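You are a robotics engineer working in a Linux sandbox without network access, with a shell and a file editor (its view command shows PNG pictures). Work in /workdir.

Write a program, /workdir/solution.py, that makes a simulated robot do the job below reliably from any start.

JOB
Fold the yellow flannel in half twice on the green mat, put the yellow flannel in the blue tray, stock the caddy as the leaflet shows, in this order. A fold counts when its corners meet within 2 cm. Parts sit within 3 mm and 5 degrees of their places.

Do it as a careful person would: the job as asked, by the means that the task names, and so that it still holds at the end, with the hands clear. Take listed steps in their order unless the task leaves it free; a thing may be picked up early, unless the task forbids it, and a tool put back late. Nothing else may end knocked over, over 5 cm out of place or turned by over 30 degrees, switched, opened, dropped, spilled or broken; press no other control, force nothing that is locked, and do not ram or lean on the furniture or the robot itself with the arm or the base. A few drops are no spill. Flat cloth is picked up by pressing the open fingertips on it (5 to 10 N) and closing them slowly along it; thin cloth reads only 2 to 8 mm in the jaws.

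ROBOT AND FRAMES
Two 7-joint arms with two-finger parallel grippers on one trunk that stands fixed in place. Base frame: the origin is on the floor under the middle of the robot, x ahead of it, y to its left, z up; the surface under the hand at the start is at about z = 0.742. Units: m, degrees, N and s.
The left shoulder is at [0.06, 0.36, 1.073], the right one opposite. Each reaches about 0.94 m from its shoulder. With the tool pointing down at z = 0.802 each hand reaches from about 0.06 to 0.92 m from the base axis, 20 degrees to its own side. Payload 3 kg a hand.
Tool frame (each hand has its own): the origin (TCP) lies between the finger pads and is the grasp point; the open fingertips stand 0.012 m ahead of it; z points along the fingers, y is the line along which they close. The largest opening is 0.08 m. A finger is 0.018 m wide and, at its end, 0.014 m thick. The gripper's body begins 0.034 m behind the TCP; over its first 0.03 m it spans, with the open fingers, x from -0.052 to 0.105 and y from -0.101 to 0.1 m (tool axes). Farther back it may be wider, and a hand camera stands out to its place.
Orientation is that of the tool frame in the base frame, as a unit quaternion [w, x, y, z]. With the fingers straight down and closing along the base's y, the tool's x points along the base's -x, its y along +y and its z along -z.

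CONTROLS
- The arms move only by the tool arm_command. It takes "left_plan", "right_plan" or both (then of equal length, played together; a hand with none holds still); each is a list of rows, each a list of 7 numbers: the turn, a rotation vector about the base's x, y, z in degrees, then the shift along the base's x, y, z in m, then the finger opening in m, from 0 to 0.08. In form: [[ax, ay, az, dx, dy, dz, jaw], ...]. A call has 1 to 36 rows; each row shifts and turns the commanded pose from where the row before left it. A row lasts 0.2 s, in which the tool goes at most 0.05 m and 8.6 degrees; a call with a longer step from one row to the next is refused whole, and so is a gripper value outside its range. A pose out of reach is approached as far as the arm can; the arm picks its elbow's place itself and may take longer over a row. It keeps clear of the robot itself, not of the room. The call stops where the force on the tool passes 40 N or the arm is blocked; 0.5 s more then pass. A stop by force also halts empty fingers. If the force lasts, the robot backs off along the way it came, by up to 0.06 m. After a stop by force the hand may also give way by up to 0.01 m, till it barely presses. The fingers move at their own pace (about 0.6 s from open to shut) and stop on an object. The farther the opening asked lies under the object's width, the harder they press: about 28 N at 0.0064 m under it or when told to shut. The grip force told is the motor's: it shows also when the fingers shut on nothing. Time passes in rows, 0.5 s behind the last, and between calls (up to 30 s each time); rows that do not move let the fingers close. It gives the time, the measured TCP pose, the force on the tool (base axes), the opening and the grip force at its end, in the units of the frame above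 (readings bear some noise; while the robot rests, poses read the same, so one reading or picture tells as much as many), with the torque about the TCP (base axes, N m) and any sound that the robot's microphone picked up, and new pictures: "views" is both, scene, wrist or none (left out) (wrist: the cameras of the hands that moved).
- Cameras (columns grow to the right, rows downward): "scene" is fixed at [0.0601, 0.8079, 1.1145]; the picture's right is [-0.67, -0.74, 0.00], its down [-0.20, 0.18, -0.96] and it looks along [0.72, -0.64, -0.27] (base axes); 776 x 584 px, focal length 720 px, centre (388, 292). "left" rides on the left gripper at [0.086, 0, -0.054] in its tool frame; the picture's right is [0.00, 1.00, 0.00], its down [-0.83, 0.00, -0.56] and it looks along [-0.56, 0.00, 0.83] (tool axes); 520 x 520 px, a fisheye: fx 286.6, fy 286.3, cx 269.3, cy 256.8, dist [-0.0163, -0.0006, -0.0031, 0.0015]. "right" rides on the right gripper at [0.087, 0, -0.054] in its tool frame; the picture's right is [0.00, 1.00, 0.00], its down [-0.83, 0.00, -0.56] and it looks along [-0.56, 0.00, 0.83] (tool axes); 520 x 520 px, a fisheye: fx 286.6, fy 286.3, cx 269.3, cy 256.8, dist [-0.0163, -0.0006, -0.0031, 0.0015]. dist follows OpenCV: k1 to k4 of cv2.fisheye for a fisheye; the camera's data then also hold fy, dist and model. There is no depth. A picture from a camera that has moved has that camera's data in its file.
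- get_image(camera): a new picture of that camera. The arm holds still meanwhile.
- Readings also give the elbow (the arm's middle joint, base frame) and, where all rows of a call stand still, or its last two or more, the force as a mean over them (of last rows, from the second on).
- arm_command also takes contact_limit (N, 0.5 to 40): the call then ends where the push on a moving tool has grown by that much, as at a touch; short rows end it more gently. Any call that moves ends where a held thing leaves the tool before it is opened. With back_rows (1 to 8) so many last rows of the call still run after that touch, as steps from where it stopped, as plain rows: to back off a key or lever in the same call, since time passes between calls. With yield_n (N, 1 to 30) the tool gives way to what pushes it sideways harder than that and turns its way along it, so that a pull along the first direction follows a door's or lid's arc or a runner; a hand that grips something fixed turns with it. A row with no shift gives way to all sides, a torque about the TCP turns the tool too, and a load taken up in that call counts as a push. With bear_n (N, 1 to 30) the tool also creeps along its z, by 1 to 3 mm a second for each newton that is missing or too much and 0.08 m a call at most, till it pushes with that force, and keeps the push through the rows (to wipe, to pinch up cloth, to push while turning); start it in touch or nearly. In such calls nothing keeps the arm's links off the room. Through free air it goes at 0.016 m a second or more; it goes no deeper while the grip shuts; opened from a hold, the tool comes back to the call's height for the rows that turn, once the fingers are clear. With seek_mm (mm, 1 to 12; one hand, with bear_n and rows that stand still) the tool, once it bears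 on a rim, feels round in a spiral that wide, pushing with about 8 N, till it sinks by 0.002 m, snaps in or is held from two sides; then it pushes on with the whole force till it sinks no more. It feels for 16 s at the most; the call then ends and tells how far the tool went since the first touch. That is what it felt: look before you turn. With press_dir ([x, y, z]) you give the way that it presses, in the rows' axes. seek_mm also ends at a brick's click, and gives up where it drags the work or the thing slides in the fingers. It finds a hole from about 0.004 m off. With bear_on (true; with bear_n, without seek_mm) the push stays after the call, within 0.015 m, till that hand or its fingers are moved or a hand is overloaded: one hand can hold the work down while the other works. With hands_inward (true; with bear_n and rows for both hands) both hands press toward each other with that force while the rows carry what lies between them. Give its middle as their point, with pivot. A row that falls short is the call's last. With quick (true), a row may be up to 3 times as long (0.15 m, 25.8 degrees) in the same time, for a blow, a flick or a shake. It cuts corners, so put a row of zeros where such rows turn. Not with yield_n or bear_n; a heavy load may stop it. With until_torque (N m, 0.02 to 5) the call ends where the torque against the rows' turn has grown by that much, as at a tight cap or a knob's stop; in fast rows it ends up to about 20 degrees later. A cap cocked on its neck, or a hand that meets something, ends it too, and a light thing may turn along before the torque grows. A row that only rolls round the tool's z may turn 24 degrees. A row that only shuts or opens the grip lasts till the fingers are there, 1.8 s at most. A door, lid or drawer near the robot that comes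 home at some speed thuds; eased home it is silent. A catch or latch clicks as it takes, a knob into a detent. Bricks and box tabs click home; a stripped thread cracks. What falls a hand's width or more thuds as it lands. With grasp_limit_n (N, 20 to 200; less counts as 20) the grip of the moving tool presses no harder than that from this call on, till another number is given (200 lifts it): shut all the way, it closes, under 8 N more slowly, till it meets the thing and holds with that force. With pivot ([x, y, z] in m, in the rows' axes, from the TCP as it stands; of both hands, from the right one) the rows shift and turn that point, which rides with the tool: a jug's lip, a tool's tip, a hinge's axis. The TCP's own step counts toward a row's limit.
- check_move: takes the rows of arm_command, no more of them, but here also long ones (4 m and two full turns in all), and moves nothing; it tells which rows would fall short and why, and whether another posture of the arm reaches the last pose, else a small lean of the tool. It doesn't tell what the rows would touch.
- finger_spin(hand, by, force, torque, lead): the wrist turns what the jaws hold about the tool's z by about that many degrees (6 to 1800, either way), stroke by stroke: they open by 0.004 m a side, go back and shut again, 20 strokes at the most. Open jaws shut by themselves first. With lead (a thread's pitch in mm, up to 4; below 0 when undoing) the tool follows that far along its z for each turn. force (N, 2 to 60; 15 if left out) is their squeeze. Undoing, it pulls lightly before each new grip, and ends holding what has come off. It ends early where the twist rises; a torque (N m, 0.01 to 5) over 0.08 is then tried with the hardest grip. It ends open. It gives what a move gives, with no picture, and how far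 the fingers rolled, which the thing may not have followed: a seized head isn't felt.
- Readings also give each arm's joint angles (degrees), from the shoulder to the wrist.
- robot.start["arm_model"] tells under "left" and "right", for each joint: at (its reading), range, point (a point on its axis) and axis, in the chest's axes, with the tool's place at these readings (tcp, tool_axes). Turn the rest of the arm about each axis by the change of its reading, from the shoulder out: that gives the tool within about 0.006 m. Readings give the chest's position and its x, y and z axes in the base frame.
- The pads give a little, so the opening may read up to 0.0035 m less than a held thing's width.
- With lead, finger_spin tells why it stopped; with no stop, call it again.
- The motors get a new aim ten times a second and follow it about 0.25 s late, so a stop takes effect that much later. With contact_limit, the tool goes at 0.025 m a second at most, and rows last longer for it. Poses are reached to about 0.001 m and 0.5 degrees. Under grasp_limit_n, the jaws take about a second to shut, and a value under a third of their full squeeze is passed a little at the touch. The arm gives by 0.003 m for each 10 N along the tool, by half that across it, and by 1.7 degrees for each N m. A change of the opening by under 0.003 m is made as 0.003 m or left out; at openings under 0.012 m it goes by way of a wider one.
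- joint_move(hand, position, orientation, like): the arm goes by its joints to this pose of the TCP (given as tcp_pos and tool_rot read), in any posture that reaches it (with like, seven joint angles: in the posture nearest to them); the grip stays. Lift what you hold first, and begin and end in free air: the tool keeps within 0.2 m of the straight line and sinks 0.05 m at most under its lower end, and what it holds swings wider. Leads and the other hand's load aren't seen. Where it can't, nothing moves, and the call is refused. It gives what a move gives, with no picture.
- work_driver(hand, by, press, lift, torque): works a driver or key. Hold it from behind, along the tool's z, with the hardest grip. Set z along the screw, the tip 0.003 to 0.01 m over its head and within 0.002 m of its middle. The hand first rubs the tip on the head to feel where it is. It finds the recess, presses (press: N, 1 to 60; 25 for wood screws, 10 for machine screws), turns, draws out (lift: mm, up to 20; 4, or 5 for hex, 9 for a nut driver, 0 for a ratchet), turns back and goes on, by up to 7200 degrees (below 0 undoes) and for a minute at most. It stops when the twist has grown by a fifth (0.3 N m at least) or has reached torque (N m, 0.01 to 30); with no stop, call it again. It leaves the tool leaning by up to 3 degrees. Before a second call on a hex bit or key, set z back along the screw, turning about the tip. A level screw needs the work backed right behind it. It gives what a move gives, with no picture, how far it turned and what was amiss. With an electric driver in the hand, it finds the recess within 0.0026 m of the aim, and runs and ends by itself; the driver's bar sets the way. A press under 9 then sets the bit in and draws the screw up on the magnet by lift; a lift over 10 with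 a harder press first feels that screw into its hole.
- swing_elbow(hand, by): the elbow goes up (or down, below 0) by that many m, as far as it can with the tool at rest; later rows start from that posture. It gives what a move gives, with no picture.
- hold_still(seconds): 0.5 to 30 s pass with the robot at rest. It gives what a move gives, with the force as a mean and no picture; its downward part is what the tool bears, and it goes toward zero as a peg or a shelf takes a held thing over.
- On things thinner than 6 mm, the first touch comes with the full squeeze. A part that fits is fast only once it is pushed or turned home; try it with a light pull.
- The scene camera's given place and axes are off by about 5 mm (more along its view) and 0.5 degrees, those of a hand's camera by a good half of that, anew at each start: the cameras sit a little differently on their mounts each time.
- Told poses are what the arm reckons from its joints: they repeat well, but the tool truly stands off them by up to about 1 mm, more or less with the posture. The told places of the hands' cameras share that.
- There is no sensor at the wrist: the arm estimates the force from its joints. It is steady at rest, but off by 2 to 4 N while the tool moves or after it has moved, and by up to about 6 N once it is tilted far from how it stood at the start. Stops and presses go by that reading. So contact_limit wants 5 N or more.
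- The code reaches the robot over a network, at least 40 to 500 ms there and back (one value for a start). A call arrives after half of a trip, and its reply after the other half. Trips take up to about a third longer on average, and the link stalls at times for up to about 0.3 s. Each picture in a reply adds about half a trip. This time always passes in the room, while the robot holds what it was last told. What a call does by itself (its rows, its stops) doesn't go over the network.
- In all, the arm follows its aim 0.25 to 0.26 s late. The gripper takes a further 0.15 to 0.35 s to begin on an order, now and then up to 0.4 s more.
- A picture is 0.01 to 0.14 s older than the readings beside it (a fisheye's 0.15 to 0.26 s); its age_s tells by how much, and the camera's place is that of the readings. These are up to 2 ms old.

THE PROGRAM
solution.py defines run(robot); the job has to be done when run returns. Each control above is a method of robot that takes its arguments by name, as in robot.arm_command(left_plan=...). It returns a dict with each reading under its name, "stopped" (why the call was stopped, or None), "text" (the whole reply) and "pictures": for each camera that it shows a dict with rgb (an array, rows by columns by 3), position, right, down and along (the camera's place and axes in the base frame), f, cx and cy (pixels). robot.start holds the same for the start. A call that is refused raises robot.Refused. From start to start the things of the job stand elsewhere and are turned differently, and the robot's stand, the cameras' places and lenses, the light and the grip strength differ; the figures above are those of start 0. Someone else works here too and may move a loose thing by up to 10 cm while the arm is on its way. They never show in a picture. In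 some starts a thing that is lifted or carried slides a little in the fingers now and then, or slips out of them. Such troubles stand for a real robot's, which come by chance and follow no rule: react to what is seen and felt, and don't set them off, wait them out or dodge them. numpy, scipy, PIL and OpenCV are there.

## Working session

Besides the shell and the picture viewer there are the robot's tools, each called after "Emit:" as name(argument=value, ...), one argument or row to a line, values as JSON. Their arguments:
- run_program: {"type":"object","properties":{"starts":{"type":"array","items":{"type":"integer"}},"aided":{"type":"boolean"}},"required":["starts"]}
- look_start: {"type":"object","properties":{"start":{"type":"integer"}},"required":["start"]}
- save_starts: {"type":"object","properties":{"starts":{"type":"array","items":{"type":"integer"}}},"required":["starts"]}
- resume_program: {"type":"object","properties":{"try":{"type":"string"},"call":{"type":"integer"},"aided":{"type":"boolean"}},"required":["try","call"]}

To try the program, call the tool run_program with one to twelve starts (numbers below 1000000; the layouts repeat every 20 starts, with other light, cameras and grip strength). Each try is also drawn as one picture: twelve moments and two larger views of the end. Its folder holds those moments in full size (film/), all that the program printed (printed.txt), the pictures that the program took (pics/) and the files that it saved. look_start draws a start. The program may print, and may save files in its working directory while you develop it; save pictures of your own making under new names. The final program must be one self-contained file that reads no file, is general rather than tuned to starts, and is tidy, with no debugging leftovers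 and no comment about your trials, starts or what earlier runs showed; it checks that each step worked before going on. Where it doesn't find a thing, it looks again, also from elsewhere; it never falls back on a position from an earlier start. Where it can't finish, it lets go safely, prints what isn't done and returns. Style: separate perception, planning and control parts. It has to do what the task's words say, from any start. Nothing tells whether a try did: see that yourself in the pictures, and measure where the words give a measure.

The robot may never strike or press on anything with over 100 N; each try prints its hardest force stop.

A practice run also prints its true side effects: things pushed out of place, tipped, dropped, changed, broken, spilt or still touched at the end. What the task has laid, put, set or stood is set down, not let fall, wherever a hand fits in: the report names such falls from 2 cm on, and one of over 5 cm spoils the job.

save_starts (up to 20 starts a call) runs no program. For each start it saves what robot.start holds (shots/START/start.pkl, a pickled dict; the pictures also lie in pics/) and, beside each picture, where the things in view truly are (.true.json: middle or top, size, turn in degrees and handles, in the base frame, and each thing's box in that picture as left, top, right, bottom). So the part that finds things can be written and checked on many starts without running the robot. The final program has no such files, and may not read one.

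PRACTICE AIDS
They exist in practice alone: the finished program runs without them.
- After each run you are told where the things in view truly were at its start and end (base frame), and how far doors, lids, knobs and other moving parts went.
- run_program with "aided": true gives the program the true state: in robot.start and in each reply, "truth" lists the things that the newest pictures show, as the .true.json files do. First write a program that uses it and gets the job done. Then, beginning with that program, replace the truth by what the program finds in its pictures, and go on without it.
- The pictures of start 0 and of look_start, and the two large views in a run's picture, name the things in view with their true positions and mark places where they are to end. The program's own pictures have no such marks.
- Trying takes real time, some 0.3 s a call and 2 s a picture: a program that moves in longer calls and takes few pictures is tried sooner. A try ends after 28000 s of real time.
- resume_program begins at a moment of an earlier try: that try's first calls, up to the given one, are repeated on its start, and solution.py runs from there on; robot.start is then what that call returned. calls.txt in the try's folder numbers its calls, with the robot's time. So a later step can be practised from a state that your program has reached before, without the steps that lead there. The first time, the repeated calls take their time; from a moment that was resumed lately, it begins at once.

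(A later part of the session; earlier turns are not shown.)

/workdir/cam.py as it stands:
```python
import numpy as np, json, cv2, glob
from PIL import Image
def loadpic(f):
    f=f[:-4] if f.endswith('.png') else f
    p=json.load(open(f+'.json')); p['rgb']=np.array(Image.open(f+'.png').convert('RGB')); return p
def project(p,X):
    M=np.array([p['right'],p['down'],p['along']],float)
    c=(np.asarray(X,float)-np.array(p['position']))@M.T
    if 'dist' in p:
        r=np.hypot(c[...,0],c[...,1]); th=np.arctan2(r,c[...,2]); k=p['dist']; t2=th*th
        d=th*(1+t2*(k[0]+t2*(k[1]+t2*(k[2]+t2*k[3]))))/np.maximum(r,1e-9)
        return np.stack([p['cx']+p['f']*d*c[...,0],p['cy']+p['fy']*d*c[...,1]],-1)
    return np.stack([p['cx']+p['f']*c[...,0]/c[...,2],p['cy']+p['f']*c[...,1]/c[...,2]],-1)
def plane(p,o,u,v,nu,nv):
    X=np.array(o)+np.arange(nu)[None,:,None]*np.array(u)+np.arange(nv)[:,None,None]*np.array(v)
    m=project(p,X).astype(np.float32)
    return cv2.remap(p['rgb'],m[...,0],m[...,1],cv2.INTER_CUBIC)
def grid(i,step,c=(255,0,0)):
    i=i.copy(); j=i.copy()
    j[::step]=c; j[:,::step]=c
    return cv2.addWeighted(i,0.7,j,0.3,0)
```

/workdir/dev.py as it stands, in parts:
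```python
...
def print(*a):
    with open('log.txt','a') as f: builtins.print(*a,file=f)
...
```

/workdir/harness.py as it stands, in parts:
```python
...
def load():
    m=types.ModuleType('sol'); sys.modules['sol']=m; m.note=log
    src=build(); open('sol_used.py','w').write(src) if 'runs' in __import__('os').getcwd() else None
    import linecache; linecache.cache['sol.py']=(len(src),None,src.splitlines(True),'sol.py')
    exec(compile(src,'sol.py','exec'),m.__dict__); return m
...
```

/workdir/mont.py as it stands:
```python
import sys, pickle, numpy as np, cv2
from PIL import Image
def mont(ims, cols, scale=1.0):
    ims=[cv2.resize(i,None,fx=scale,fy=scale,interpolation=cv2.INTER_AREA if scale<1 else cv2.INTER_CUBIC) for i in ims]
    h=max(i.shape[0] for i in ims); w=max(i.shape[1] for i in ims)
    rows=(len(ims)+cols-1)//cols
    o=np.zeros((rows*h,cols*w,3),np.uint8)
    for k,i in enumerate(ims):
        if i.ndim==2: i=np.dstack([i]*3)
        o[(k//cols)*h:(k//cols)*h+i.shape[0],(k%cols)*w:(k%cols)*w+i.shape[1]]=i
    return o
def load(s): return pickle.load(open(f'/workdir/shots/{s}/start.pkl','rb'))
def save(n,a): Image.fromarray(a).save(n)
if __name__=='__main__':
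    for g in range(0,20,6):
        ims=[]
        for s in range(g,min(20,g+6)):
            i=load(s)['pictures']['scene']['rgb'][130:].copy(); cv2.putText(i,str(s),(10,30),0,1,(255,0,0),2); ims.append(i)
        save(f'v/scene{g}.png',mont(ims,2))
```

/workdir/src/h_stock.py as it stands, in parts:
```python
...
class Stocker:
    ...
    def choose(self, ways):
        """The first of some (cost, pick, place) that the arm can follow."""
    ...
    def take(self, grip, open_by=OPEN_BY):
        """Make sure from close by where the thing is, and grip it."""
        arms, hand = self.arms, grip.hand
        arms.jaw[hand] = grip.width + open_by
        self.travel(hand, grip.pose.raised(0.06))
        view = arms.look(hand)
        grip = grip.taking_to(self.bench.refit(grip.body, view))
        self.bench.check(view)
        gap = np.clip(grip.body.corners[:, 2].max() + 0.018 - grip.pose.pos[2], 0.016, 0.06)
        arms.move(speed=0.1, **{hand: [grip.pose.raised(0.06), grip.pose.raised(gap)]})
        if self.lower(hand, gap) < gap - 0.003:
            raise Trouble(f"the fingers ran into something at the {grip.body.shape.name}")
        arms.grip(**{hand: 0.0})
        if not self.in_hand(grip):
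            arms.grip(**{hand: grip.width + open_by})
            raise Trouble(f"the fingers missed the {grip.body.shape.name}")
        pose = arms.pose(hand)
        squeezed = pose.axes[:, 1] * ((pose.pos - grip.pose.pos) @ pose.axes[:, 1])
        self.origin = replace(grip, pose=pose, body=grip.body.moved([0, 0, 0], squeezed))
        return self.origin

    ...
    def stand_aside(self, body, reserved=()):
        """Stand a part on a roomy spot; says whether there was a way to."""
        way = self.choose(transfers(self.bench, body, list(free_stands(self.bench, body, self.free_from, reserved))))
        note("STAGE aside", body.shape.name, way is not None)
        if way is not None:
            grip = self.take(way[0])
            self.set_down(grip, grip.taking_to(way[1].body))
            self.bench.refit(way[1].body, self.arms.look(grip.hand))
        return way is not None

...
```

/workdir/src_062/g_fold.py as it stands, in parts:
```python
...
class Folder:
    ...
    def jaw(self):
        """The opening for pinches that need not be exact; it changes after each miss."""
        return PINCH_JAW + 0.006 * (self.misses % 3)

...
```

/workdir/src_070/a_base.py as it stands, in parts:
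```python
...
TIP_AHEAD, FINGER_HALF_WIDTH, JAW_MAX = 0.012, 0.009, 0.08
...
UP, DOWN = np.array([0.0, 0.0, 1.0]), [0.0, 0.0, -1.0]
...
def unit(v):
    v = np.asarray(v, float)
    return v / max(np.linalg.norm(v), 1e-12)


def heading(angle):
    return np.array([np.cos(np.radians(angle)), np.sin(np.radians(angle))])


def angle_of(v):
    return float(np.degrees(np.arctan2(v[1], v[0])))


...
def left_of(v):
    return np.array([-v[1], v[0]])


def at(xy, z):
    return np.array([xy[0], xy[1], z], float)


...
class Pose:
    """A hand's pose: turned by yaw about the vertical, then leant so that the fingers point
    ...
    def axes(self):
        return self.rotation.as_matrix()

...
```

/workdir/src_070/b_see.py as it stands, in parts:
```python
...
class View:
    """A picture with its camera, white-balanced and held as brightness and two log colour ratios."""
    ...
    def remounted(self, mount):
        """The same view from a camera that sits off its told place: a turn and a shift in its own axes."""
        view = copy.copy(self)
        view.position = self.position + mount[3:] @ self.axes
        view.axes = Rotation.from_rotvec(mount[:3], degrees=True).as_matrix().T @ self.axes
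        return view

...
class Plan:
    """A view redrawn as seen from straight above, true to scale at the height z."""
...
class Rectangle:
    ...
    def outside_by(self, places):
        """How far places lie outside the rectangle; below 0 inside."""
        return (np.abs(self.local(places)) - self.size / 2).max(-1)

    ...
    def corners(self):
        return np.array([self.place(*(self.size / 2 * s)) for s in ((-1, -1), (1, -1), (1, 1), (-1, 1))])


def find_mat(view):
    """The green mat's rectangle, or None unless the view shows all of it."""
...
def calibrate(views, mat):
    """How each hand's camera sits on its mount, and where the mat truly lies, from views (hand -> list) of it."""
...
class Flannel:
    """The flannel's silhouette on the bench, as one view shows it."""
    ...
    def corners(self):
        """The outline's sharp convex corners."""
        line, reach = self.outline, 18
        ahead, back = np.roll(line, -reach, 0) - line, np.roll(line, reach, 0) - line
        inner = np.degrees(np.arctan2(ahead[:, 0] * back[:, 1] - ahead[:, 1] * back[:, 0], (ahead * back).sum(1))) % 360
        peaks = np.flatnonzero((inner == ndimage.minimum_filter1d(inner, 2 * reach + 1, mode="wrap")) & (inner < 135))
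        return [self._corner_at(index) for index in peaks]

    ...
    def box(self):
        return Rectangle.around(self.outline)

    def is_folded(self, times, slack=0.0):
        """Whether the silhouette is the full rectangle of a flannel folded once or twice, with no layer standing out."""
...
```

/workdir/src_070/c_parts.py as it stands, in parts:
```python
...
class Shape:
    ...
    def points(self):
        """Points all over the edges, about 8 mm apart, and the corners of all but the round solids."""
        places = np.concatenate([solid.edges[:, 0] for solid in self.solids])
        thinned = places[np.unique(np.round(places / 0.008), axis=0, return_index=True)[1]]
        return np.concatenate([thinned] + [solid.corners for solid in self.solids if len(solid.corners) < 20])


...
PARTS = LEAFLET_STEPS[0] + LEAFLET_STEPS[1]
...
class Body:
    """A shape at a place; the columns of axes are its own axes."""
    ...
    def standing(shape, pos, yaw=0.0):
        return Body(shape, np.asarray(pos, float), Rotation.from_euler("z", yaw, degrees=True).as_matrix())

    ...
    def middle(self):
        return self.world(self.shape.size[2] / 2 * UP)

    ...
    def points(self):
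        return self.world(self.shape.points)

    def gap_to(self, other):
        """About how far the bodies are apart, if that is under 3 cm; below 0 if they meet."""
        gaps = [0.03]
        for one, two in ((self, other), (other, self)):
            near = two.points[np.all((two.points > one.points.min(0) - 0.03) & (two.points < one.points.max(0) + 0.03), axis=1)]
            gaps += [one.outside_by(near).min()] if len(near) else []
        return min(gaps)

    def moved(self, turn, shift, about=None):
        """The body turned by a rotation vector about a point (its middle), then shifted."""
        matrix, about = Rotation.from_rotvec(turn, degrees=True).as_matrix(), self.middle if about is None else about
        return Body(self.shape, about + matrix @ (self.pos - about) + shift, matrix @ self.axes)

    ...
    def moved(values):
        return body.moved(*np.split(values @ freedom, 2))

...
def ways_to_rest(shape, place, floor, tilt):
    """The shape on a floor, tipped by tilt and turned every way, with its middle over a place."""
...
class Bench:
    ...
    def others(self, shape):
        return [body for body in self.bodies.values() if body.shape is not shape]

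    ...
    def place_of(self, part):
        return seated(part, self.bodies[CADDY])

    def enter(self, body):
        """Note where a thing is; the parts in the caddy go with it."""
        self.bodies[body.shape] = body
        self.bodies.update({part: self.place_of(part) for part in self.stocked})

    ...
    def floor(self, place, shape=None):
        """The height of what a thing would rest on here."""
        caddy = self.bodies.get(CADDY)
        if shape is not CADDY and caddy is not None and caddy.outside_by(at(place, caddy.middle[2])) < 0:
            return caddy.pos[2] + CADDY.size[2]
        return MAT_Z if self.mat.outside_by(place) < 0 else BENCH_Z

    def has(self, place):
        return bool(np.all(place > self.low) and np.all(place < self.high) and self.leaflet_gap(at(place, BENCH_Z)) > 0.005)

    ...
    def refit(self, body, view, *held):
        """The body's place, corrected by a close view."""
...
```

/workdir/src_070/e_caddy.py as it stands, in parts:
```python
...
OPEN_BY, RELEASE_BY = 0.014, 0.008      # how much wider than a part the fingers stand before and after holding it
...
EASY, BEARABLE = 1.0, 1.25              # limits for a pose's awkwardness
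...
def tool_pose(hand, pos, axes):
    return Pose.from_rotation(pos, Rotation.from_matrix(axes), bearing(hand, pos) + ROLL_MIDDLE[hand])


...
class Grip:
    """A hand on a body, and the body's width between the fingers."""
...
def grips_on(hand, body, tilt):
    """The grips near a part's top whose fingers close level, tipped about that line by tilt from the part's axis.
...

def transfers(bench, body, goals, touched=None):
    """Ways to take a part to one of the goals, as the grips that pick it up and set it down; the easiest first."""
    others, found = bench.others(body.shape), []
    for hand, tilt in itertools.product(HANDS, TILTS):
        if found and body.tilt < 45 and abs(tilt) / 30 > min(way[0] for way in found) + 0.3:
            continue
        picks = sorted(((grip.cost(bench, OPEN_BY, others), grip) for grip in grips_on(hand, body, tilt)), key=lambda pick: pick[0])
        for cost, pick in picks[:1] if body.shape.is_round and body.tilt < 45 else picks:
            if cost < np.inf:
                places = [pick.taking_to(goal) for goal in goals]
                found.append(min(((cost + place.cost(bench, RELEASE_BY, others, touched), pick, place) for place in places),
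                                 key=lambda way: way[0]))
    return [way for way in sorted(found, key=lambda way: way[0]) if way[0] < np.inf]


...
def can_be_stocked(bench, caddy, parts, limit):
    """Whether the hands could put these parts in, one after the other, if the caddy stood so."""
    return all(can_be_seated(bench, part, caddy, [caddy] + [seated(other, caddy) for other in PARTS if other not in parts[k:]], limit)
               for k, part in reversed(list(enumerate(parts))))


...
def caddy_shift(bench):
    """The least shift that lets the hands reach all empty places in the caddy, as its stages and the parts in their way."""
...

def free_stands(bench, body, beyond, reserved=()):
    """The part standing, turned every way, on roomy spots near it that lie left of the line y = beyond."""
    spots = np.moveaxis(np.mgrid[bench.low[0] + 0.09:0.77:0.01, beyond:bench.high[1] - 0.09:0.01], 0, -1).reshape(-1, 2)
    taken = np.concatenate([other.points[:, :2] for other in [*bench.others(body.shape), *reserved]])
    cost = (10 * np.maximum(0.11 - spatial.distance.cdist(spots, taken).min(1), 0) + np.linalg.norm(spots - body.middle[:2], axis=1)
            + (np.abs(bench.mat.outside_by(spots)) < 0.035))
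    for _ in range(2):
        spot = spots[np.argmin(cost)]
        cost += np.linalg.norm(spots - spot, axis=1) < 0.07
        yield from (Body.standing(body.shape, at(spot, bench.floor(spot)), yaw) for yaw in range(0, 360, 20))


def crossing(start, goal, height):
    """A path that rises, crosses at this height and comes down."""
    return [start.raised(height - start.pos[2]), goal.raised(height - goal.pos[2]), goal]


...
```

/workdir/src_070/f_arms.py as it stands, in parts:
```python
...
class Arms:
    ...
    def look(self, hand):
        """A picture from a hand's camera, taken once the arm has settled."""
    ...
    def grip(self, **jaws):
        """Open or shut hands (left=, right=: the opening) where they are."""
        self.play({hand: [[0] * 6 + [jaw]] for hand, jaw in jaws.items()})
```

View /workdir/v/b.png

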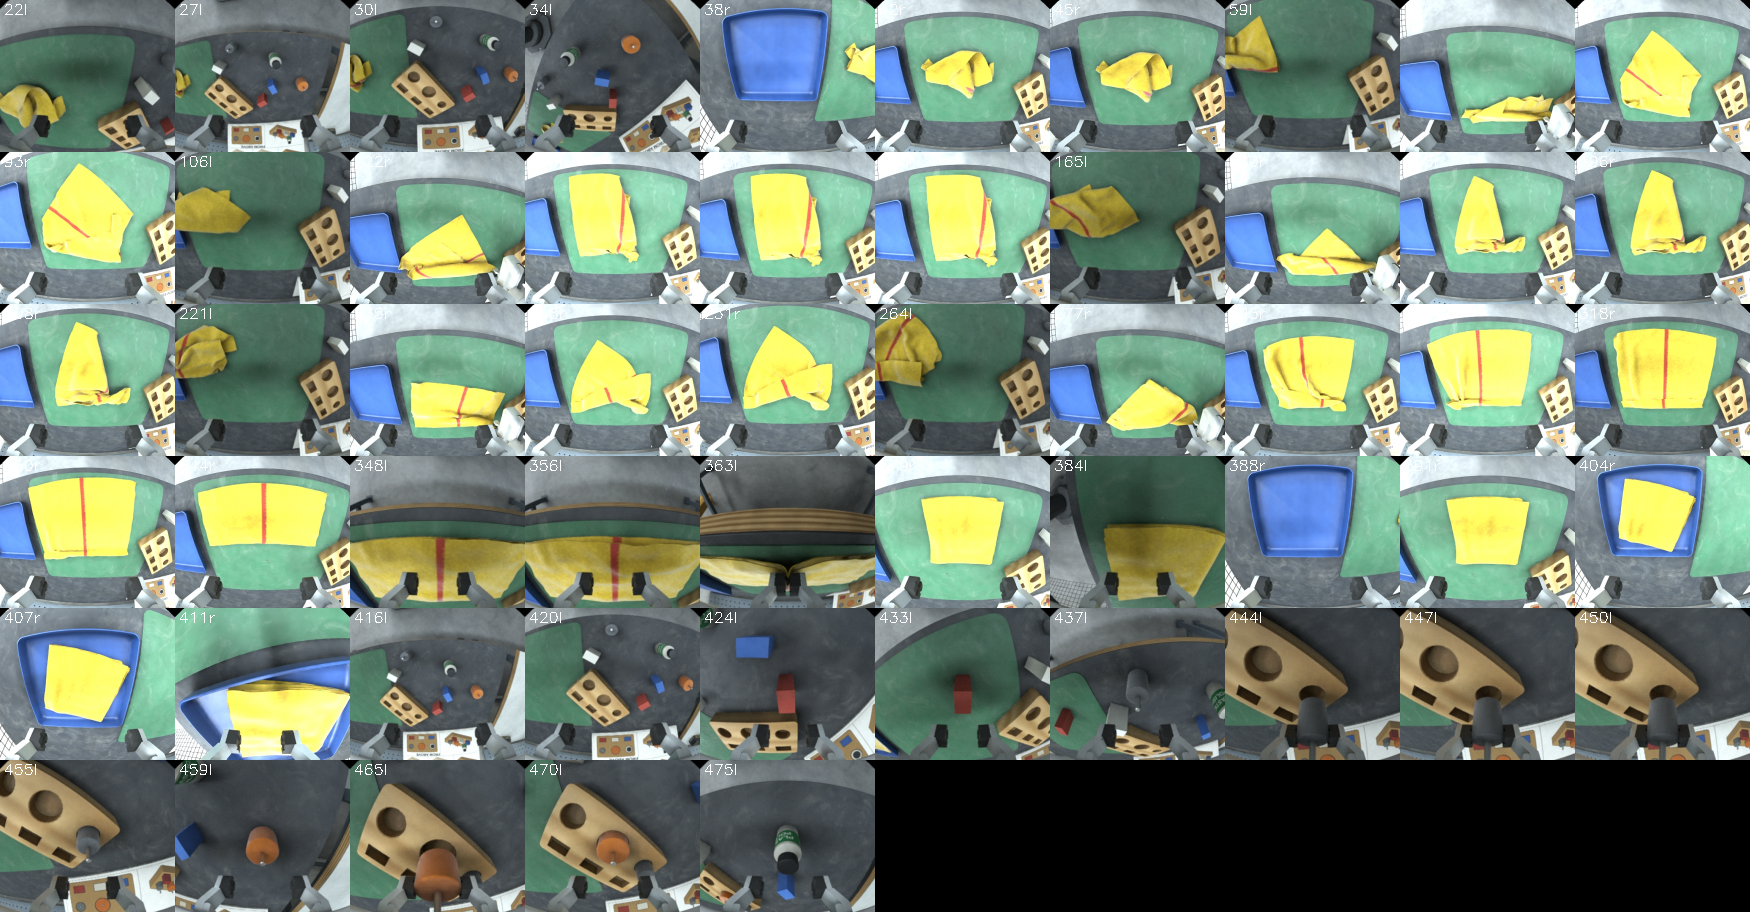

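```bash
cd /workdir; cat src/b_see.py
```

```text
# ======================================================================================
# Perception: cameras and colours
# ======================================================================================

SHARP_EDGE = 0.5        # of the root of brightness, for each pixel


class View:
    """A picture with its camera, white-balanced and held as brightness and two log colour ratios."""

    def __init__(self, picture):
        self.rgb = np.asarray(picture["rgb"])
        self.position = np.array(picture["position"], float)
        told = np.array([picture["right"], picture["down"], picture["along"]], float)
        self.axes = Rotation.from_matrix(told).as_matrix()
        self.focal = np.array([picture["f"], picture.get("fy", picture["f"])], float)
        self.centre = np.array([picture["cx"], picture["cy"]], float)
        self.dist = np.array(picture["dist"], float) if "dist" in picture else None
        self.image = self._balanced(self.rgb)
        self.free = self._open_field()

    @staticmethod
    def _balanced(rgb):
        image = rgb.astype(np.float32) + 2
        light, red, blue = colour_ratios(cv2.blur(image, (5, 5))[40:330:4, 60:-60:4])
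        grey = (np.abs(red) < 0.16) & (np.abs(blue + 0.03) < 0.2) & (light > 25) & (light < 130)
        if grey.sum() > 150:
            image *= np.exp([-np.median(red[grey]), 0, -np.median(blue[grey])]).astype(np.float32)
        return image

    def remounted(self, mount):
        """The same view from a camera that sits off its told place: a turn and a shift in its own axes."""
        view = copy.copy(self)
        view.position = self.position + mount[3:] @ self.axes
        view.axes = Rotation.from_rotvec(mount[:3], degrees=True).as_matrix().T @ self.axes
        return view

    def sample(self, points):
        """The colours at points in space."""
        pixels = self.project(points)
        return np.stack([ndimage.map_coordinates(self.image[..., k], [pixels[..., 1], pixels[..., 0]], order=1,
                                                 mode="nearest") for k in range(3)], -1)

    @cached_property
    def _slopes(self):
        smooth = cv2.GaussianBlur(np.sqrt(self.image), (0, 0), 0.7)
        return np.stack(np.gradient(smooth, axis=(1, 0)), -1).reshape(*smooth.shape[:2], 6)

    def slopes(self, pixels):
        """How fast each colour changes at pixels, to the right and downward."""
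        return np.stack([ndimage.map_coordinates(self._slopes[..., k], [pixels[..., 1], pixels[..., 0]], order=1, mode="nearest")
                         for k in range(6)], -1).reshape(*pixels.shape[:-1], 3, 2)

    @cached_property
    def edge_maps(self):
        """For eight directions of its normal, how clear an edge there is near each pixel, from 0 to 1."""
        slopes = self._slopes.reshape(*self.rgb.shape, 2)
        return np.array([cv2.GaussianBlur(cv2.dilate(np.clip(np.linalg.norm(slopes @ heading(22.5 * k), axis=-1) / SHARP_EDGE - 0.3, 0, 1),
                                                     disc(1)), (0, 0), 1.0) for k in range(8)])

    def project(self, points):
        local = (np.asarray(points, float) - self.position) @ self.axes.T
        if self.dist is None:
            return self.centre + self.focal * local[..., :2] / np.maximum(local[..., 2:], 1e-6)
        radius = np.maximum(np.hypot(local[..., 0], local[..., 1]), 1e-9)
        return self.centre + self.focal * local[..., :2] * (self._bent(np.arctan2(radius, local[..., 2])) / radius)[..., None]

    def _bent(self, theta):
        t2, k = theta * theta, self.dist
        return theta * (1 + t2 * (k[0] + t2 * (k[1] + t2 * (k[2] + t2 * k[3]))))

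    def rays(self, pixels):
        flat = (np.asarray(pixels, float) - self.centre) / self.focal
        if self.dist is None:
            local = np.concatenate([flat, np.ones_like(flat[..., :1])], -1)
            return local / np.linalg.norm(local, axis=-1, keepdims=True) @ self.axes
        bent = np.maximum(np.linalg.norm(flat, axis=-1, keepdims=True), 1e-9)
        theta = bent
        for _ in range(4):
            theta = theta * bent / self._bent(theta)
        return np.concatenate([flat / bent * np.sin(theta), np.cos(theta)], -1) @ self.axes

    def on_plane(self, pixels, z):
        rays = self.rays(pixels)
        return self.position + rays * (z - self.position[2]) / np.minimum(rays[..., 2:], -1e-6)

    def _open_field(self):
        """Which pixels lie in the lens's circle and clear of the hand's own body."""
        dv, du = np.indices(self.rgb.shape[:2]) - self.centre[::-1, None, None]
        free = (np.hypot(du, dv) < 290) & (dv < 175 - 0.0009 * du ** 2)
        return np.pad(free[2:-2, 2:-2], 2).astype(np.uint8)

    def cover(self, corners):
        """Rule out the pixels behind a convex thing that rides in front of the camera."""
        cv2.fillConvexPoly(self.free, cv2.convexHull(np.round(self.project(corners)).astype(np.int32)), 0)

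    def cells(self, pixels):
        """The rows and columns nearest to pixels."""
        return tuple(np.clip(np.round(pixels[..., k]).astype(int), 0, self.rgb.shape[1 - k] - 1) for k in (1, 0))

    def shows(self, pixels):
        return self.free[self.cells(pixels)] > 0


def colour_ratios(image):
    """Brightness, log(red / green) and log(blue / green)."""
    return image.mean(-1), np.log(image[..., 0] / image[..., 1]), np.log(image[..., 2] / image[..., 1])


COLOURS = {
    "yellow": lambda light, red, blue: (red > -0.08) & (red < 0.42) & (blue < -0.32 - 1.3 * np.maximum(red, 0)),
    "warm": lambda light, red, blue: (red > -0.05) & (blue < -0.2 + 0.5 * np.maximum(red, 0)),
    "wood": lambda light, red, blue: (red > 0.1) & (red < 0.5) & (blue < -1.4 * red) & (blue > -0.25 - 1.6 * red),
    "orange": lambda light, red, blue: (red > 0.4) & (blue < -0.7 * red) & (blue > -1.6 * red),
    "red": lambda light, red, blue: (red > 0.45) & (blue > -0.55 * red),
    "blue": lambda light, red, blue: (red < -0.15) & (blue > 0.25),
    "green": lambda light, red, blue: (red < -0.17) & (blue < -0.08),
}


class Plan:
    """A view redrawn as seen from straight above, true to scale at the height z."""

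    def __init__(self, view, low, high, z, step=0.001):
        self.low, self.step = np.asarray(low, float), step
        shape = np.round((np.asarray(high) - self.low) / step).astype(int)
        grid = self.low + step * np.moveaxis(np.indices(shape), 0, -1)
        pixels = view.project(np.dstack([grid, np.full(shape, z)])).astype(np.float32)
        self.seen = view.shows(pixels)
        self.image = cv2.remap(view.image, pixels[..., 0], pixels[..., 1], cv2.INTER_LINEAR,
                               borderMode=cv2.BORDER_REPLICATE)
        self.ratios = colour_ratios(cv2.GaussianBlur(self.image, (0, 0), 0.0008 / step))

    def colour(self, name):
        return COLOURS[name](*self.ratios) & self.seen & (self.ratios[0] > 12)

    def places(self, cells):
        return self.low + self.step * np.asarray(cells, float)

    def sample(self, grid, places):
        cells = (np.asarray(places) - self.low) / self.step
        return ndimage.map_coordinates(grid.astype(np.float32), np.moveaxis(cells, -1, 0), order=1, cval=0.0)

    def outline(self, mask):
        """The anticlockwise outline of a mask's largest patch, in even steps."""
        contours, _ = cv2.findContours(mask.astype(np.uint8), cv2.RETR_EXTERNAL, cv2.CHAIN_APPROX_NONE)
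        points = self.places(max(contours, key=cv2.contourArea)[:, 0, ::-1])
        if cv2.contourArea(points.astype(np.float32), oriented=True) < 0:
            points = points[::-1]
        points = ndimage.gaussian_filter1d(points, 1.0, axis=0, mode="wrap")
        walked = np.concatenate([[0], np.cumsum(np.linalg.norm(np.diff(points, axis=0), axis=1))])
        even = np.arange(0, walked[-1], 0.001)
        return np.column_stack([np.interp(even, walked, points[:, k]) for k in (0, 1)])


def softened(errors):
    """Residuals whose squares grow only linearly beyond 1, so that outliers count little."""
    return np.sign(errors) * np.sqrt(2 * (np.sqrt(1 + errors ** 2) - 1))


def largest(mask):
    labels, count = ndimage.label(mask)
    if count == 0:
        return mask
    return labels == 1 + np.argmax(np.bincount(labels.ravel())[1:])


def disc(radius):
    return cv2.getStructuringElement(cv2.MORPH_ELLIPSE, (2 * radius + 1, 2 * radius + 1))


def opened(mask, radius):
    return cv2.morphologyEx(mask.astype(np.uint8), cv2.MORPH_OPEN, disc(radius)) > 0


def closed(mask, radius):
    return cv2.morphologyEx(mask.astype(np.uint8), cv2.MORPH_CLOSE, disc(radius)) > 0


def grown(mask, radius):
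    return cv2.dilate(mask.astype(np.uint8), disc(radius)) > 0


@dataclass(frozen=True, eq=False)
class Rectangle:
    middle: np.ndarray
    size: np.ndarray        # along the axis at yaw, and across it
    yaw: float

    @staticmethod
    def around(points):
        """The smallest rectangle round some points, with its yaw within 45 degrees of x."""
        middle, size, yaw = cv2.minAreaRect((np.asarray(points) * 1000).astype(np.float32))
        swapped = round((yaw - wrap(yaw, 90)) / 90) % 2
        return Rectangle(np.array(middle) / 1000, np.array(size[::-1] if swapped else size) / 1000, wrap(yaw, 90))

    def place(self, along, across):
        return self.middle + turn2d(self.yaw) @ [along, across]

    def local(self, places):
        return (np.asarray(places) - self.middle) @ turn2d(self.yaw)

    def outside_by(self, places):
        """How far places lie outside the rectangle; below 0 inside."""
        return (np.abs(self.local(places)) - self.size / 2).max(-1)

    @property
    def corners(self):
        return np.array([self.place(*(self.size / 2 * s)) for s in ((-1, -1), (1, -1), (1, 1), (-1, 1))])


def find_mat(view):
    """The green mat's rectangle, or None unless the view shows all of it."""
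    plan = Plan(view, (0.35, -0.75), (1.2, 0.65), MAT_Z, 0.002)
    patch = largest(opened(plan.colour("green"), 5))
    if patch.sum() * plan.step ** 2 < 0.06:
        return None
    mat = Rectangle.around(plan.places(np.argwhere(patch)))
    return mat if np.all(mat.size > 0.36) and np.all(mat.size < 0.48) else None


def mat_shows(view, place):
    """Whether the mat, in light or shade, is what the view shows at a place."""
    _, red, _ = colour_ratios(Plan(view, place - 0.003, place + 0.003, MAT_Z).image)
    note("mat shows", np.median(red))
    return np.median(red) < -0.05


MAT_SIZE = np.array([0.41, 0.42])
MOUNT_SPREAD = np.array([0.25, 0.25, 0.25, 0.0022, 0.0022, 0.004])      # how far off a hand's camera may sit
POSE_SPREAD = np.array([0.07, 0.07, 0.07, 0.0006, 0.0006, 0.0006])      # and the hand from its told pose
TRAY_SIDE, TRAY_TOP = 0.225, BENCH_Z + 0.03
SIDES = np.array([[1.0, 0.0], [0.0, 1.0], [-1.0, 0.0], [0.0, -1.0]])    # a rectangle's outward normals


def find_tray(view):
    """The blue tray's rim, or None unless the view shows about all of it."""
    plan = Plan(view, (0.35, -0.95), (1.2, 0.4), TRAY_TOP, 0.002)
    patch = largest(closed(opened(plan.colour("blue"), 2), 5))
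    if patch.sum() * plan.step ** 2 < 0.008:
        return None
    tray = Rectangle.around(plan.places(np.argwhere(patch)))
    return tray if np.all(np.abs(tray.size - TRAY_SIDE) < 0.05) else None


def mat_edges(view, mat):
    """For each side of the mat that shows: its normal, the pixels on it, and its height."""
    found, across = [], np.linspace(-0.012, 0.012, 49)
    for normal in SIDES:
        along = np.arange(-0.17, 0.17, 0.006)
        edge = normal * mat.size / 2 + along[:, None] * left_of(normal)
        z = BENCH_Z if mat.local(view.position[:2]) @ normal > mat.size @ np.abs(normal) / 2 else MAT_Z
        flat = mat.middle + (edge[:, None] + across[:, None] * normal) @ turn2d(mat.yaw).T
        points = np.dstack([flat, np.full(flat.shape[:2], z)])
        colours = view.sample(points)
        green = colours[..., 1] - colours[..., 0]
        inner, outer = green[:, :10].mean(1, keepdims=True), green[:, -10:].mean(1, keepdims=True)
        share = (green - outer) / np.maximum(inner - outer, 1)
        crossing = across[10] + (share[:, 10:-10].sum(1) - 0.5) * (across[1] - across[0])
        _, red, blue = colour_ratios(colours[:, -10:].mean(1))
        good = (view.shows(view.project(points)).all(1) & COLOURS["green"](*colour_ratios(colours[:, :10].mean(1)))
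                & (np.abs(red) < 0.14) & (np.abs(blue) < 0.2) & (share[:, :10].std(1) < 0.1) & (share[:, -10:].std(1) < 0.1)
                & (np.abs(share - 0.5).max(1) < 0.8) & (np.linalg.norm(points[:, 24] - view.position, axis=1) < 0.55))
        if good.sum() >= 8:
            on_edge = points[:, 24] + crossing[:, None] * at(turn2d(mat.yaw) @ normal, 0)
            found.append((normal, view.project(on_edge[good]), z))
    return found


def calibrate(views, mat):
    """How each hand's camera sits on its mount, and where the mat truly lies, from views (hand -> list) of it."""
    shots = [(hand, view) for hand in views for view in views[hand]]

    def unpack(values):
        offsets = values[3:].reshape(-1, 6)
        mounts = dict(zip(views, offsets[:len(views)] * MOUNT_SPREAD))
        fitted = [view.remounted(mounts[hand] + own * POSE_SPREAD) for (hand, view), own in zip(shots, offsets[len(views):])]
        return mounts, fitted, Rectangle(mat.middle + values[:2] / 1000, MAT_SIZE, mat.yaw + values[2] / 10)

    def misfit(values):
        _, fitted, guess = unpack(values)
        errors = [values[3:]]
        for view, edges in zip(fitted, measured):
            for normal, pixels, z in edges:
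                places = view.on_plane(pixels, z)
                off = guess.local(places[:, :2]) @ normal - guess.size @ np.abs(normal) / 2
                errors.append(softened(off / (0.0025 * np.linalg.norm(places - view.position, axis=1))))
        return np.concatenate(errors)

    values = np.zeros(3 + 6 * (len(views) + len(shots)))
    for _ in range(3):
        _, fitted, guess = unpack(values)
        measured = [mat_edges(view, guess) for view in fitted]
        values = optimize.least_squares(misfit, values, method="lm", max_nfev=5 * len(values)).x
    mounts, _, mat = unpack(values)
    return mounts, mat


# ======================================================================================
# Perception: the flannel
# ======================================================================================

FLANNEL_SIDE = 0.317     # of its silhouette
FLANNEL_Z = MAT_Z + 0.002


@dataclass(frozen=True, eq=False)
class Corner:
    """A corner of an outline, with the directions of its two edges and how far they run straight."""
    tip: np.ndarray
    ahead: np.ndarray       # anticlockwise along the outline
    back: np.ndarray
    run_ahead: float
    run_back: float

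    @property
    def angle(self):
        return float(np.degrees(np.arccos(np.clip(self.ahead @ self.back, -1, 1))))

    @property
    def inward(self):
        return unit(self.ahead + self.back)

    @property
    def square(self):
        return abs(self.angle - 90) < 14 and min(self.run_ahead, self.run_back) > 0.035


class Flannel:
    """The flannel's silhouette on the bench, as one view shows it."""

    def __init__(self, view, middle, z=FLANNEL_Z):
        self.view = view
        self.plan = plan = Plan(view, middle - (0.32, 0.52), middle + (0.32, 0.36), z)
        core = largest(closed(opened(plan.colour("yellow"), 2), 9))
        self.mask = ndimage.binary_fill_holes(largest(opened(plan.colour("warm") & grown(core, 6), 1)))
        self.area = self.mask.sum() * plan.step ** 2
        if self.area < 0.001:
            raise Trouble("the flannel is not in view")
        self.outline = plan.outline(self.mask)
        self.middle = plan.places(np.argwhere(self.mask).mean(0))
        self.depth = (ndimage.distance_transform_edt(self.mask) - ndimage.distance_transform_edt(~self.mask)) * plan.step

    def inside_by(self, places):
        return self.plan.sample(self.depth + 1, places) - 1

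    def farthest(self, direction):
        return self.outline[np.argmax(self.outline @ direction)]

    def corners(self):
        """The outline's sharp convex corners."""
        line, reach = self.outline, 18
        ahead, back = np.roll(line, -reach, 0) - line, np.roll(line, reach, 0) - line
        inner = np.degrees(np.arctan2(ahead[:, 0] * back[:, 1] - ahead[:, 1] * back[:, 0], (ahead * back).sum(1))) % 360
        peaks = np.flatnonzero((inner == ndimage.minimum_filter1d(inner, 2 * reach + 1, mode="wrap")) & (inner < 135))
        return [self._corner_at(index) for index in peaks]

    def _corner_at(self, index):
        edges = []
        for way in (1, -1):
            points = self.outline[(index + way * np.arange(4, 300)) % len(self.outline)]
            start = points[:28].mean(0)
            direction = unit(points[18:28].mean(0) - points[:10].mean(0))
            off = np.abs((points - start) @ left_of(direction)) > 0.002 + 0.1 * np.abs((points - start) @ direction)
            edges.append((start, direction, 0.004 + 0.001 * (np.argmax(off) if off.any() else len(off))))
        (p, u, run_u), (q, v, run_v) = edges
        tip = self.outline[index]
        if abs(u @ left_of(v)) > 0.5:
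            meeting = p + u * ((q - p) @ left_of(v)) / (u @ left_of(v))
            tip = meeting if np.linalg.norm(meeting - tip) < 0.006 else tip
        return Corner(tip, u, v, run_u, run_v)

    def outer_corner(self, direction):
        """The square corner that stands out farthest in this direction, or None."""
        direction = unit(direction)
        found = [c for c in self.corners() if c.square and c.inward @ direction < -0.5
                 and (self.farthest(direction) - c.tip) @ direction < 0.025]
        return max(found, key=lambda c: c.tip @ direction, default=None)

    def reach(self, start, direction, half_width=0.008):
        """How far the silhouette extends from start in a direction, within a narrow band."""
        offsets = self.outline - start
        band = np.abs(offsets @ left_of(direction)) < half_width
        return float((offsets[band] @ direction).max()) if band.any() else 0.0

    def ledge(self, place, inward, least=0.003):
        """How far an upper layer's edge lies behind the outline about a place, or 0 if none shows beyond least.
        Seen from outside, such an edge is a fine, wavy line."""
        depths, along = np.arange(0, 0.036, 0.0003), left_of(inward)
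        starts = [place + aside * along for aside in np.arange(-0.03, 0.03, 0.001)]
        rim = np.array([start - self.reach(start, -inward, 0.002) * inward for start in starts])
        places = rim[:, None] + depths[:, None] * inward
        light = np.log(self.view.sample(np.dstack([places, np.full(places.shape[:2], FLANNEL_Z)]))[..., :2].sum(-1))
        slopes = ndimage.uniform_filter1d(np.abs(ndimage.gaussian_filter(light, (1.0, 1.5), order=(0, 1))), 3, axis=1)
        clearness = np.minimum(slopes / np.median(slopes[:, 10:]), 6) * (depths >= least)
        score, summed = np.zeros((2, len(depths)))
        for row in clearness:
            steps = np.array([np.roll(score, step) - abs(step) for step in range(-2, 3)])
            score, summed = steps.max(0) + row, summed[(np.arange(len(depths)) + 2 - steps.argmax(0)) % len(depths)] + depths
        note("ledge", least, round(1000 * summed[np.argmax(score)] / len(rim), 1), round(score.max() / len(rim), 1))
        return summed[np.argmax(score)] / len(rim) if score.max() / len(rim) > 3.5 else 0.0

    def spread_sheet(self):
        """The flannel's square if it lies open from its near edge to well past its middle, else None."""
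        left, right = self.outer_corner([-1, 1]), self.outer_corner([-1, -1])
        if left is None or right is None:
            return None
        side, across = np.linalg.norm(left.tip - right.tip), unit(left.tip - right.tip)
        sheet = Rectangle((left.tip + right.tip) / 2 - FLANNEL_SIDE / 2 * left_of(across), np.array([FLANNEL_SIDE, side]),
                          angle_of(across) - 90)
        depths, asides = np.arange(0.0, 0.205, 0.01) - FLANNEL_SIDE / 2, np.linspace(-side / 2, side / 2, 25)
        rim = ([sheet.place(depth, way * side / 2) for depth in depths for way in (-1, 1)]
               + [sheet.place(depths[0], aside) for aside in asides])
        gaps = self.inside_by(np.array(rim))
        note("sheet", side, sheet.yaw, gaps.min(), gaps.max(), left.tip, right.tip)
        if abs(side - FLANNEL_SIDE) < 0.012 and abs(sheet.yaw) < 15 and gaps.min() > -0.011 and gaps.max() < 0.008:
            return sheet
        return None

    def box(self):
        return Rectangle.around(self.outline)

    def is_folded(self, times, slack=0.0):
        """Whether the silhouette is the full rectangle of a flannel folded once or twice, with no layer standing out."""
        box = self.box()
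        sides = np.array([FLANNEL_SIDE / 2, FLANNEL_SIDE / times])
        over = np.sort(box.size) - sides
        note("box", box.size, box.yaw, self.area / sides.prod(), self.area / box.size.prod())
        return bool(np.all(over > -0.008 - slack) and over.max() < 0.0095 + 0.0055 * times + slack
                    and self.area > (0.95 - 4 * slack) * sides.prod() and self.area > (0.872 + 0.025 * times - 6 * slack) * box.size.prod())

    def lies_in(self, tray):
        """Whether all of the flannel shows within the tray's rim."""
        pixels = self.view.project(np.column_stack([self.outline, np.full(len(self.outline), FLANNEL_Z)]))
        note("inside", tray.outside_by(self.view.on_plane(pixels, TRAY_TOP)[:, :2]).max())
        return tray.outside_by(self.view.on_plane(pixels, TRAY_TOP)[:, :2]).max() < 0
```

```bash
cd /workdir; cat > t_zm.py <<'E'
import harness,glob,numpy as np,cv2,sys
from cam import loadpic
from mont import mont,save
m=harness.load(); m.note=lambda *a:print('   ',*[np.round(x,4) if not isinstance(x,str) else x for x in a])
def cal(D):
    F={h:[f for f in sorted(glob.glob(D+f'0*_{h}.png')) if '000_' not in f] for h in m.HANDS}
    views={h:[m.View(loadpic(f)) for f in F[h][:3]] for h in m.HANDS}
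    return m.calibrate(views,m.find_mat(views['right'][0]))
if __name__=='__main__':
    D=f'runs/{sys.argv[1]}_start{sys.argv[2]}/pics/'; mo,mat=cal(D); ims=[]
    for n in sys.argv[3:]:
        f=glob.glob(D+f'{int(n):03d}_*.png')[0]; h=f.split('_')[-1][:-4]; v=m.View(loadpic(f)).remounted(mo[h]); fl=m.Flannel(v,mat.middle); print(n); fl.is_folded(2)
        c=fl.box().middle; P=m.Plan(v,c-0.18,c+0.18,0.746,0.0007); i=np.clip(P.image,0,255).astype(np.uint8)[::-1,::-1].copy(); cv2.putText(i,f'{n}{h[0]} {c.round(3)}',(3,14),0,0.5,(255,255,255),1); ims.append(i)
    save('v/a.png',mont(ims,3))
E
python3 t_zm.py 070 215 330 344 379 391 407 411
```

```text
330
    box [0.2793 0.3299] 3.9842 3.4214 0.9328
344
    box [0.167  0.3243] 0.0 2.0309 0.9422
379
    box [0.1728 0.163 ] -0.8254 1.0691 0.9534
391
    box [0.175  0.1651] -0.902 1.0958 0.9528
407
    box [0.1716 0.1712] -16.4145 1.0956 0.9365
411
    box [0.1841 0.1714] -18.4382 0.842 0.6704
```

View /workdir/v/a.png

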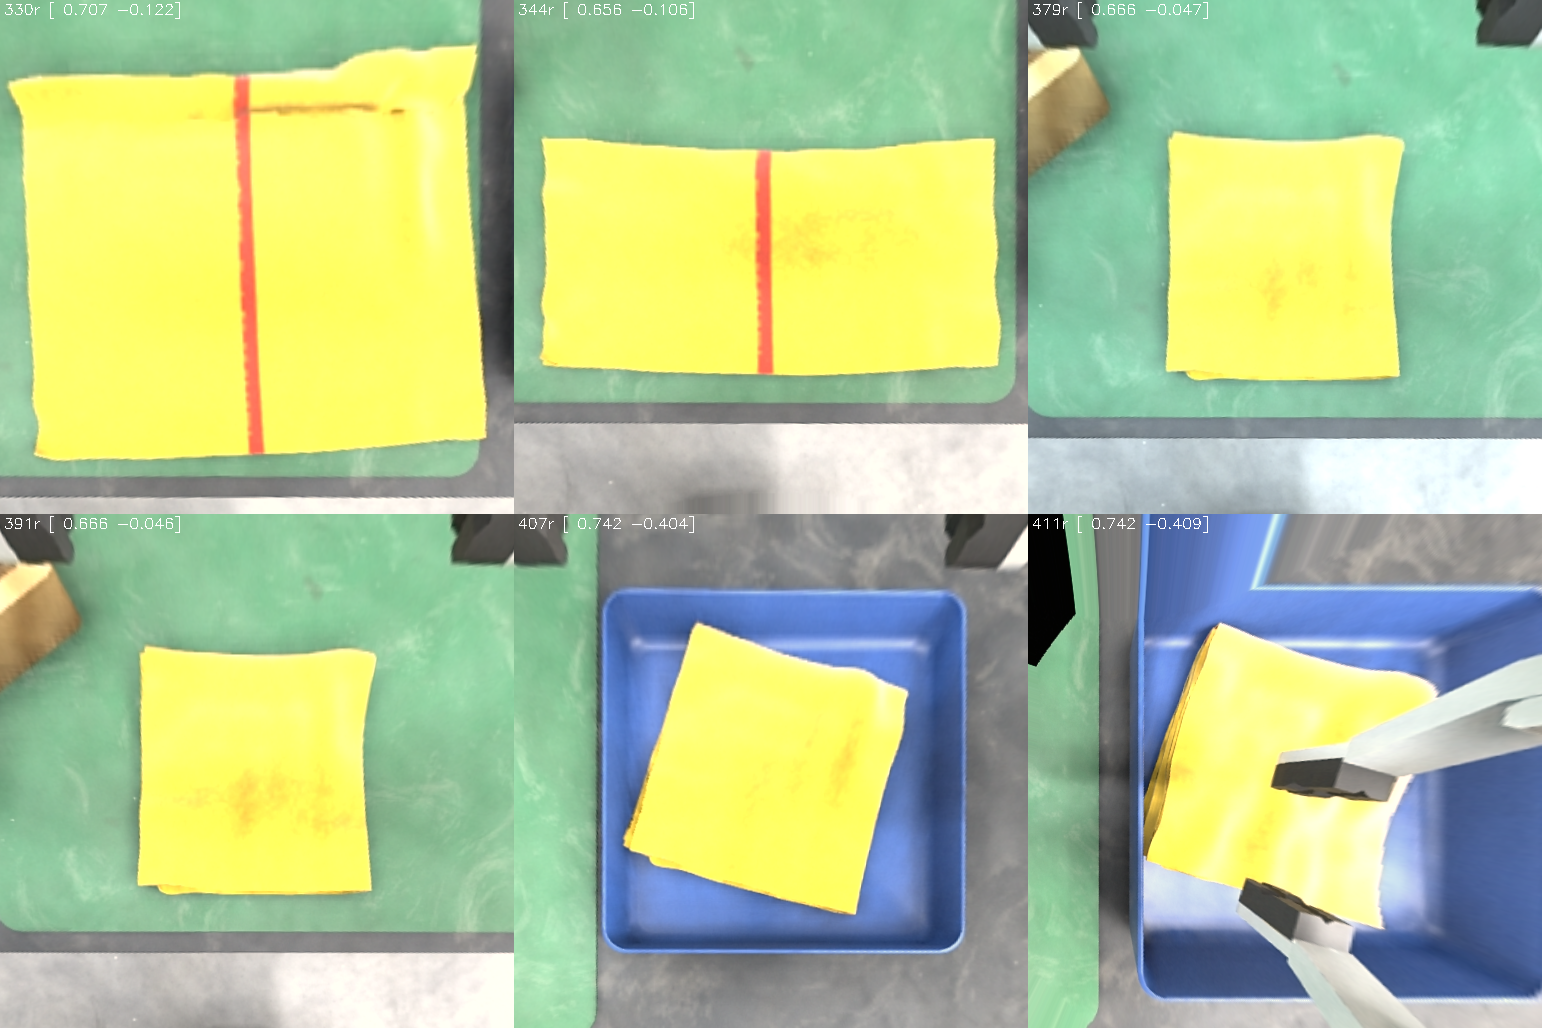

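```bash
cd /workdir; python3 - <<'E'
p='src/e_caddy.py'; s=open(p).read()
s=s.replace('''def transfers(bench, body, goals, touched=None):
''','''def grips_as_it_lies(hand, body, tilt):
    """The grips from above on a fallen part, across it or from end to end, leaning about the closing line by tilt."""
    for turn, along in ((0, 0), (0, 0.012), (180, 0), (180, 0.012), (90, 0), (270, 0))[:6 if body.tilt > 85 else 4]:
        yaw = angle_of(body.axes[:, 2]) + turn
        closing = left_of(heading(yaw))
        spread = (body.corners - body.middle)[:, :2] @ closing
        place = body.middle[:2] + along * heading(yaw) + (spread.min() + spread.max()) / 2 * closing
        pos = at(place, max(body.middle[2], body.corners[:, 2].min() + 0.018))
        if np.ptp(spread) + OPEN_BY < JAW_MAX + 0.001 and abs(tilt) <= 50 and tilt % 10 == 0:
            yield Grip(hand, tool_pose(hand, pos, Pose(pos, yaw, tilt * heading(yaw)).axes), body, np.ptp(spread))


def transfers(bench, body, goals, touched=None, grips=grips_on):
''')
s=s.replace("for grip in grips_on(hand, body, tilt)), key=lambda pick: pick[0])","for grip in grips(hand, body, tilt)), key=lambda pick: pick[0])")
old=s[s.index("def free_stands("):s.index("def crossing(")]
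s=s.replace(old,'''def free_spots(bench, body, beyond, reserved=()):
    """Two roomy spots near a part that lie left of the line y = beyond."""
    spots = np.moveaxis(np.mgrid[bench.low[0] + 0.09:0.77:0.01, beyond:bench.high[1] - 0.09:0.01], 0, -1).reshape(-1, 2)
    taken = np.concatenate([other.points[:, :2] for other in [*bench.others(body.shape), *reserved]])
    cost = (10 * np.maximum(0.11 - spatial.distance.cdist(spots, taken).min(1), 0) + np.linalg.norm(spots - body.middle[:2], axis=1)
            + (np.abs(bench.mat.outside_by(spots)) < 0.035))
    first = spots[np.argmin(cost)]
    return [at(spot, bench.floor(spot)) for spot in (first, spots[np.argmin(cost + (np.linalg.norm(spots - first, axis=1) < 0.07))])]


def standing_at(spots, body):
    """The part standing on these spots, turned every way."""
    return [Body.standing(body.shape, spot, yaw) for spot in spots for yaw in range(0, 360, 20)]


def lying_at(spots, body, bench):
    """A fallen part lying flat on these spots, turned every way that leaves a hand room to stand it up."""
    flat = body.moved((90 - body.tilt) * unit(np.cross(UP, body.axes[:, 2])), 0)
    foot = at(flat.middle, flat.corners[:, 2].min())
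    rests = [flat.moved([0, 0, yaw], spot - foot) for spot in spots for yaw in range(0, 360, 20)]
    return [rest for rest in rests if any(grip.cost(bench, OPEN_BY, bench.others(body.shape)) < BEARABLE + 0.3
                                          for hand in HANDS for tilt in (45, -45) for grip in grips_on(hand, rest, tilt))]


''')
s=s.replace('''            if cost < np.inf:
                places =''','''            if cost < np.inf and goals:
                places =''')
open(p,'w').write(s)
p='src/h_stock.py'; s=open(p).read()
old=s[s.index('''        """Stand a part on a roomy spot'''):s.index('''        note("STAGE aside"''')]
s=s.replace(old,'''        """Stand a part on a roomy spot, or lay a fallen one there that cannot be stood up from where it is; says whether there was a way."""
        bench, spots = self.bench, free_spots(self.bench, body, self.free_from, reserved)
        way = self.choose(transfers(bench, body, standing_at(spots, body)))
        if way is None and body.tilt > 45:
            way = self.choose(transfers(bench, body, lying_at(spots, body, bench), grips=grips_as_it_lies))
''')
s=s.replace("            self.bench.refit(way[1].body, self.arms.look(grip.hand))","            bench.refit(way[1].body, self.arms.look(grip.hand))")
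s=s.replace("arms.jaw[hand] = grip.width + open_by\n","arms.jaw[hand] = min(grip.width + open_by, JAW_MAX)\n") if 0 else s
open(p,'w').write(s)
E
sed -i 's/if np.ptp(spread) + OPEN_BY < JAW_MAX + 0.001 and/if np.ptp(spread) + OPEN_BY <= JAW_MAX and/' src/e_caddy.py
cat > t_b25.py <<'E'
from t_b20 import *
import time,collections
def ways(B,b):
    sp=m.free_spots(B,b,B.mat.middle[1]); t=time.time()
    if m.transfers(B,b,m.standing_at(sp,b)): return 'stand',time.time()-t
    W=m.transfers(B,b,m.lying_at(sp,b,B),grips=m.grips_as_it_lies); t=time.time()-t
    if not W: return 'none',t
    c=W[0][2].body; B.enter(c)
    return ('lay' if W[0][1].width<0.05 else 'ends')+('' if m.transfers(B,c,m.standing_at(m.free_spots(B,c,B.mat.middle[1]),c)) else ' STUCK'),t
def job(k):
    r=np.random.default_rng(k); B=bench(k%20); c=B.bodies[m.CADDY]; B.bodies.setdefault(m.BOTTLE,m.Body.standing(m.BOTTLE,(0.6,0.55,0.74)))
    if not m.can_be_stocked(B,c,list(m.PARTS),m.BEARABLE): c=m.caddy_shift(B)[0][-1]
    j=r.integers(6); part=m.PARTS[j]; src=B.bodies[part].pos[:2]; B.bodies={}; B.stocked=set(m.PARTS[:j]); B.enter(c); seat=B.place_of(part).pos[:2]
    for _ in range(1000):
        p=seat+r.uniform(0,1)*(src-seat)+r.normal(0,0.03,2); R=list(m.ways_to_rest(part,p,B.floor(p,m.CADDY),90)); b=R[r.integers(len(R))]
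        if 0<b.gap_to(c) and B.has(p): break
    return (part.name,round(float(b.gap_to(c)),3),*ways(B,b),k)
if __name__=='__main__':
    import t_b24; B=t_b24.bench(); m0=m; m=t_b24.m; print(ways(B,B.bodies[m.BOTTLE])); m=m0
    R=Pool(2).map(job,range(120))
    print(collections.Counter((x[0][-3:],x[2]) for x in R)); print([x for x in R if x[2] not in('stand','lay','ends')]); print(max(x[3] for x in R))
E
export OMP_NUM_THREADS=1 OPENBLAS_NUM_THREADS=1; time python3 t_b25.py
```

```text
('lay', 0.4301607608795166)
Counter({('bar', 'stand'): 58, ('tle', 'stand'): 14, ('bob', 'stand'): 14, ('bob', 'none'): 9, ('bar', 'ends'): 8, ('bob', 'ends'): 4, ('tle', 'none'): 4, ('bob', 'lay'): 3, ('bob', 'lay STUCK'): 3, ('bar', 'lay'): 2, ('bob', 'ends STUCK'): 1})
[('grey bob', 0.015, 'none', 0.2682342529296875, 27), ('grey bob', 0.014, 'lay STUCK', 0.4479238986968994, 30), ('grey bob', 0.009, 'none', 0.2760770320892334, 35), ('bottle', 0.002, 'none', 0.3103764057159424, 36), ('grey bob', 0.008, 'none', 0.25417470932006836, 42), ('grey bob', 0.007, 'none', 0.2731349468231201, 47), ('grey bob', 0.03, 'lay STUCK', 0.4932248592376709, 49), ('bottle', 0.006, 'none', 0.27456021308898926, 51), ('grey bob', 0.001, 'none', 0.28673672676086426, 57), ('orange bob', 0.012, 'ends STUCK', 0.4275839328765869, 74), ('grey bob', 0.012, 'none', 0.2580075263977051, 77), ('grey bob', 0.007, 'none', 0.24745917320251465, 81), ('bottle', 0.005, 'none', 0.25930142402648926, 92), ('grey bob', 0.001, 'none', 0.2635815143585205, 107), ('bottle', 0.024, 'none', 0.248579740524292, 111), ('orange bob', 0.015, 'none', 0.26322436332702637, 113), ('grey bob', 0.015, 'lay STUCK', 0.2937455177307129, 114)]
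0.8258340358734131
real	1m9.139s
user	2m14.828s
sys	0m0.136s
```

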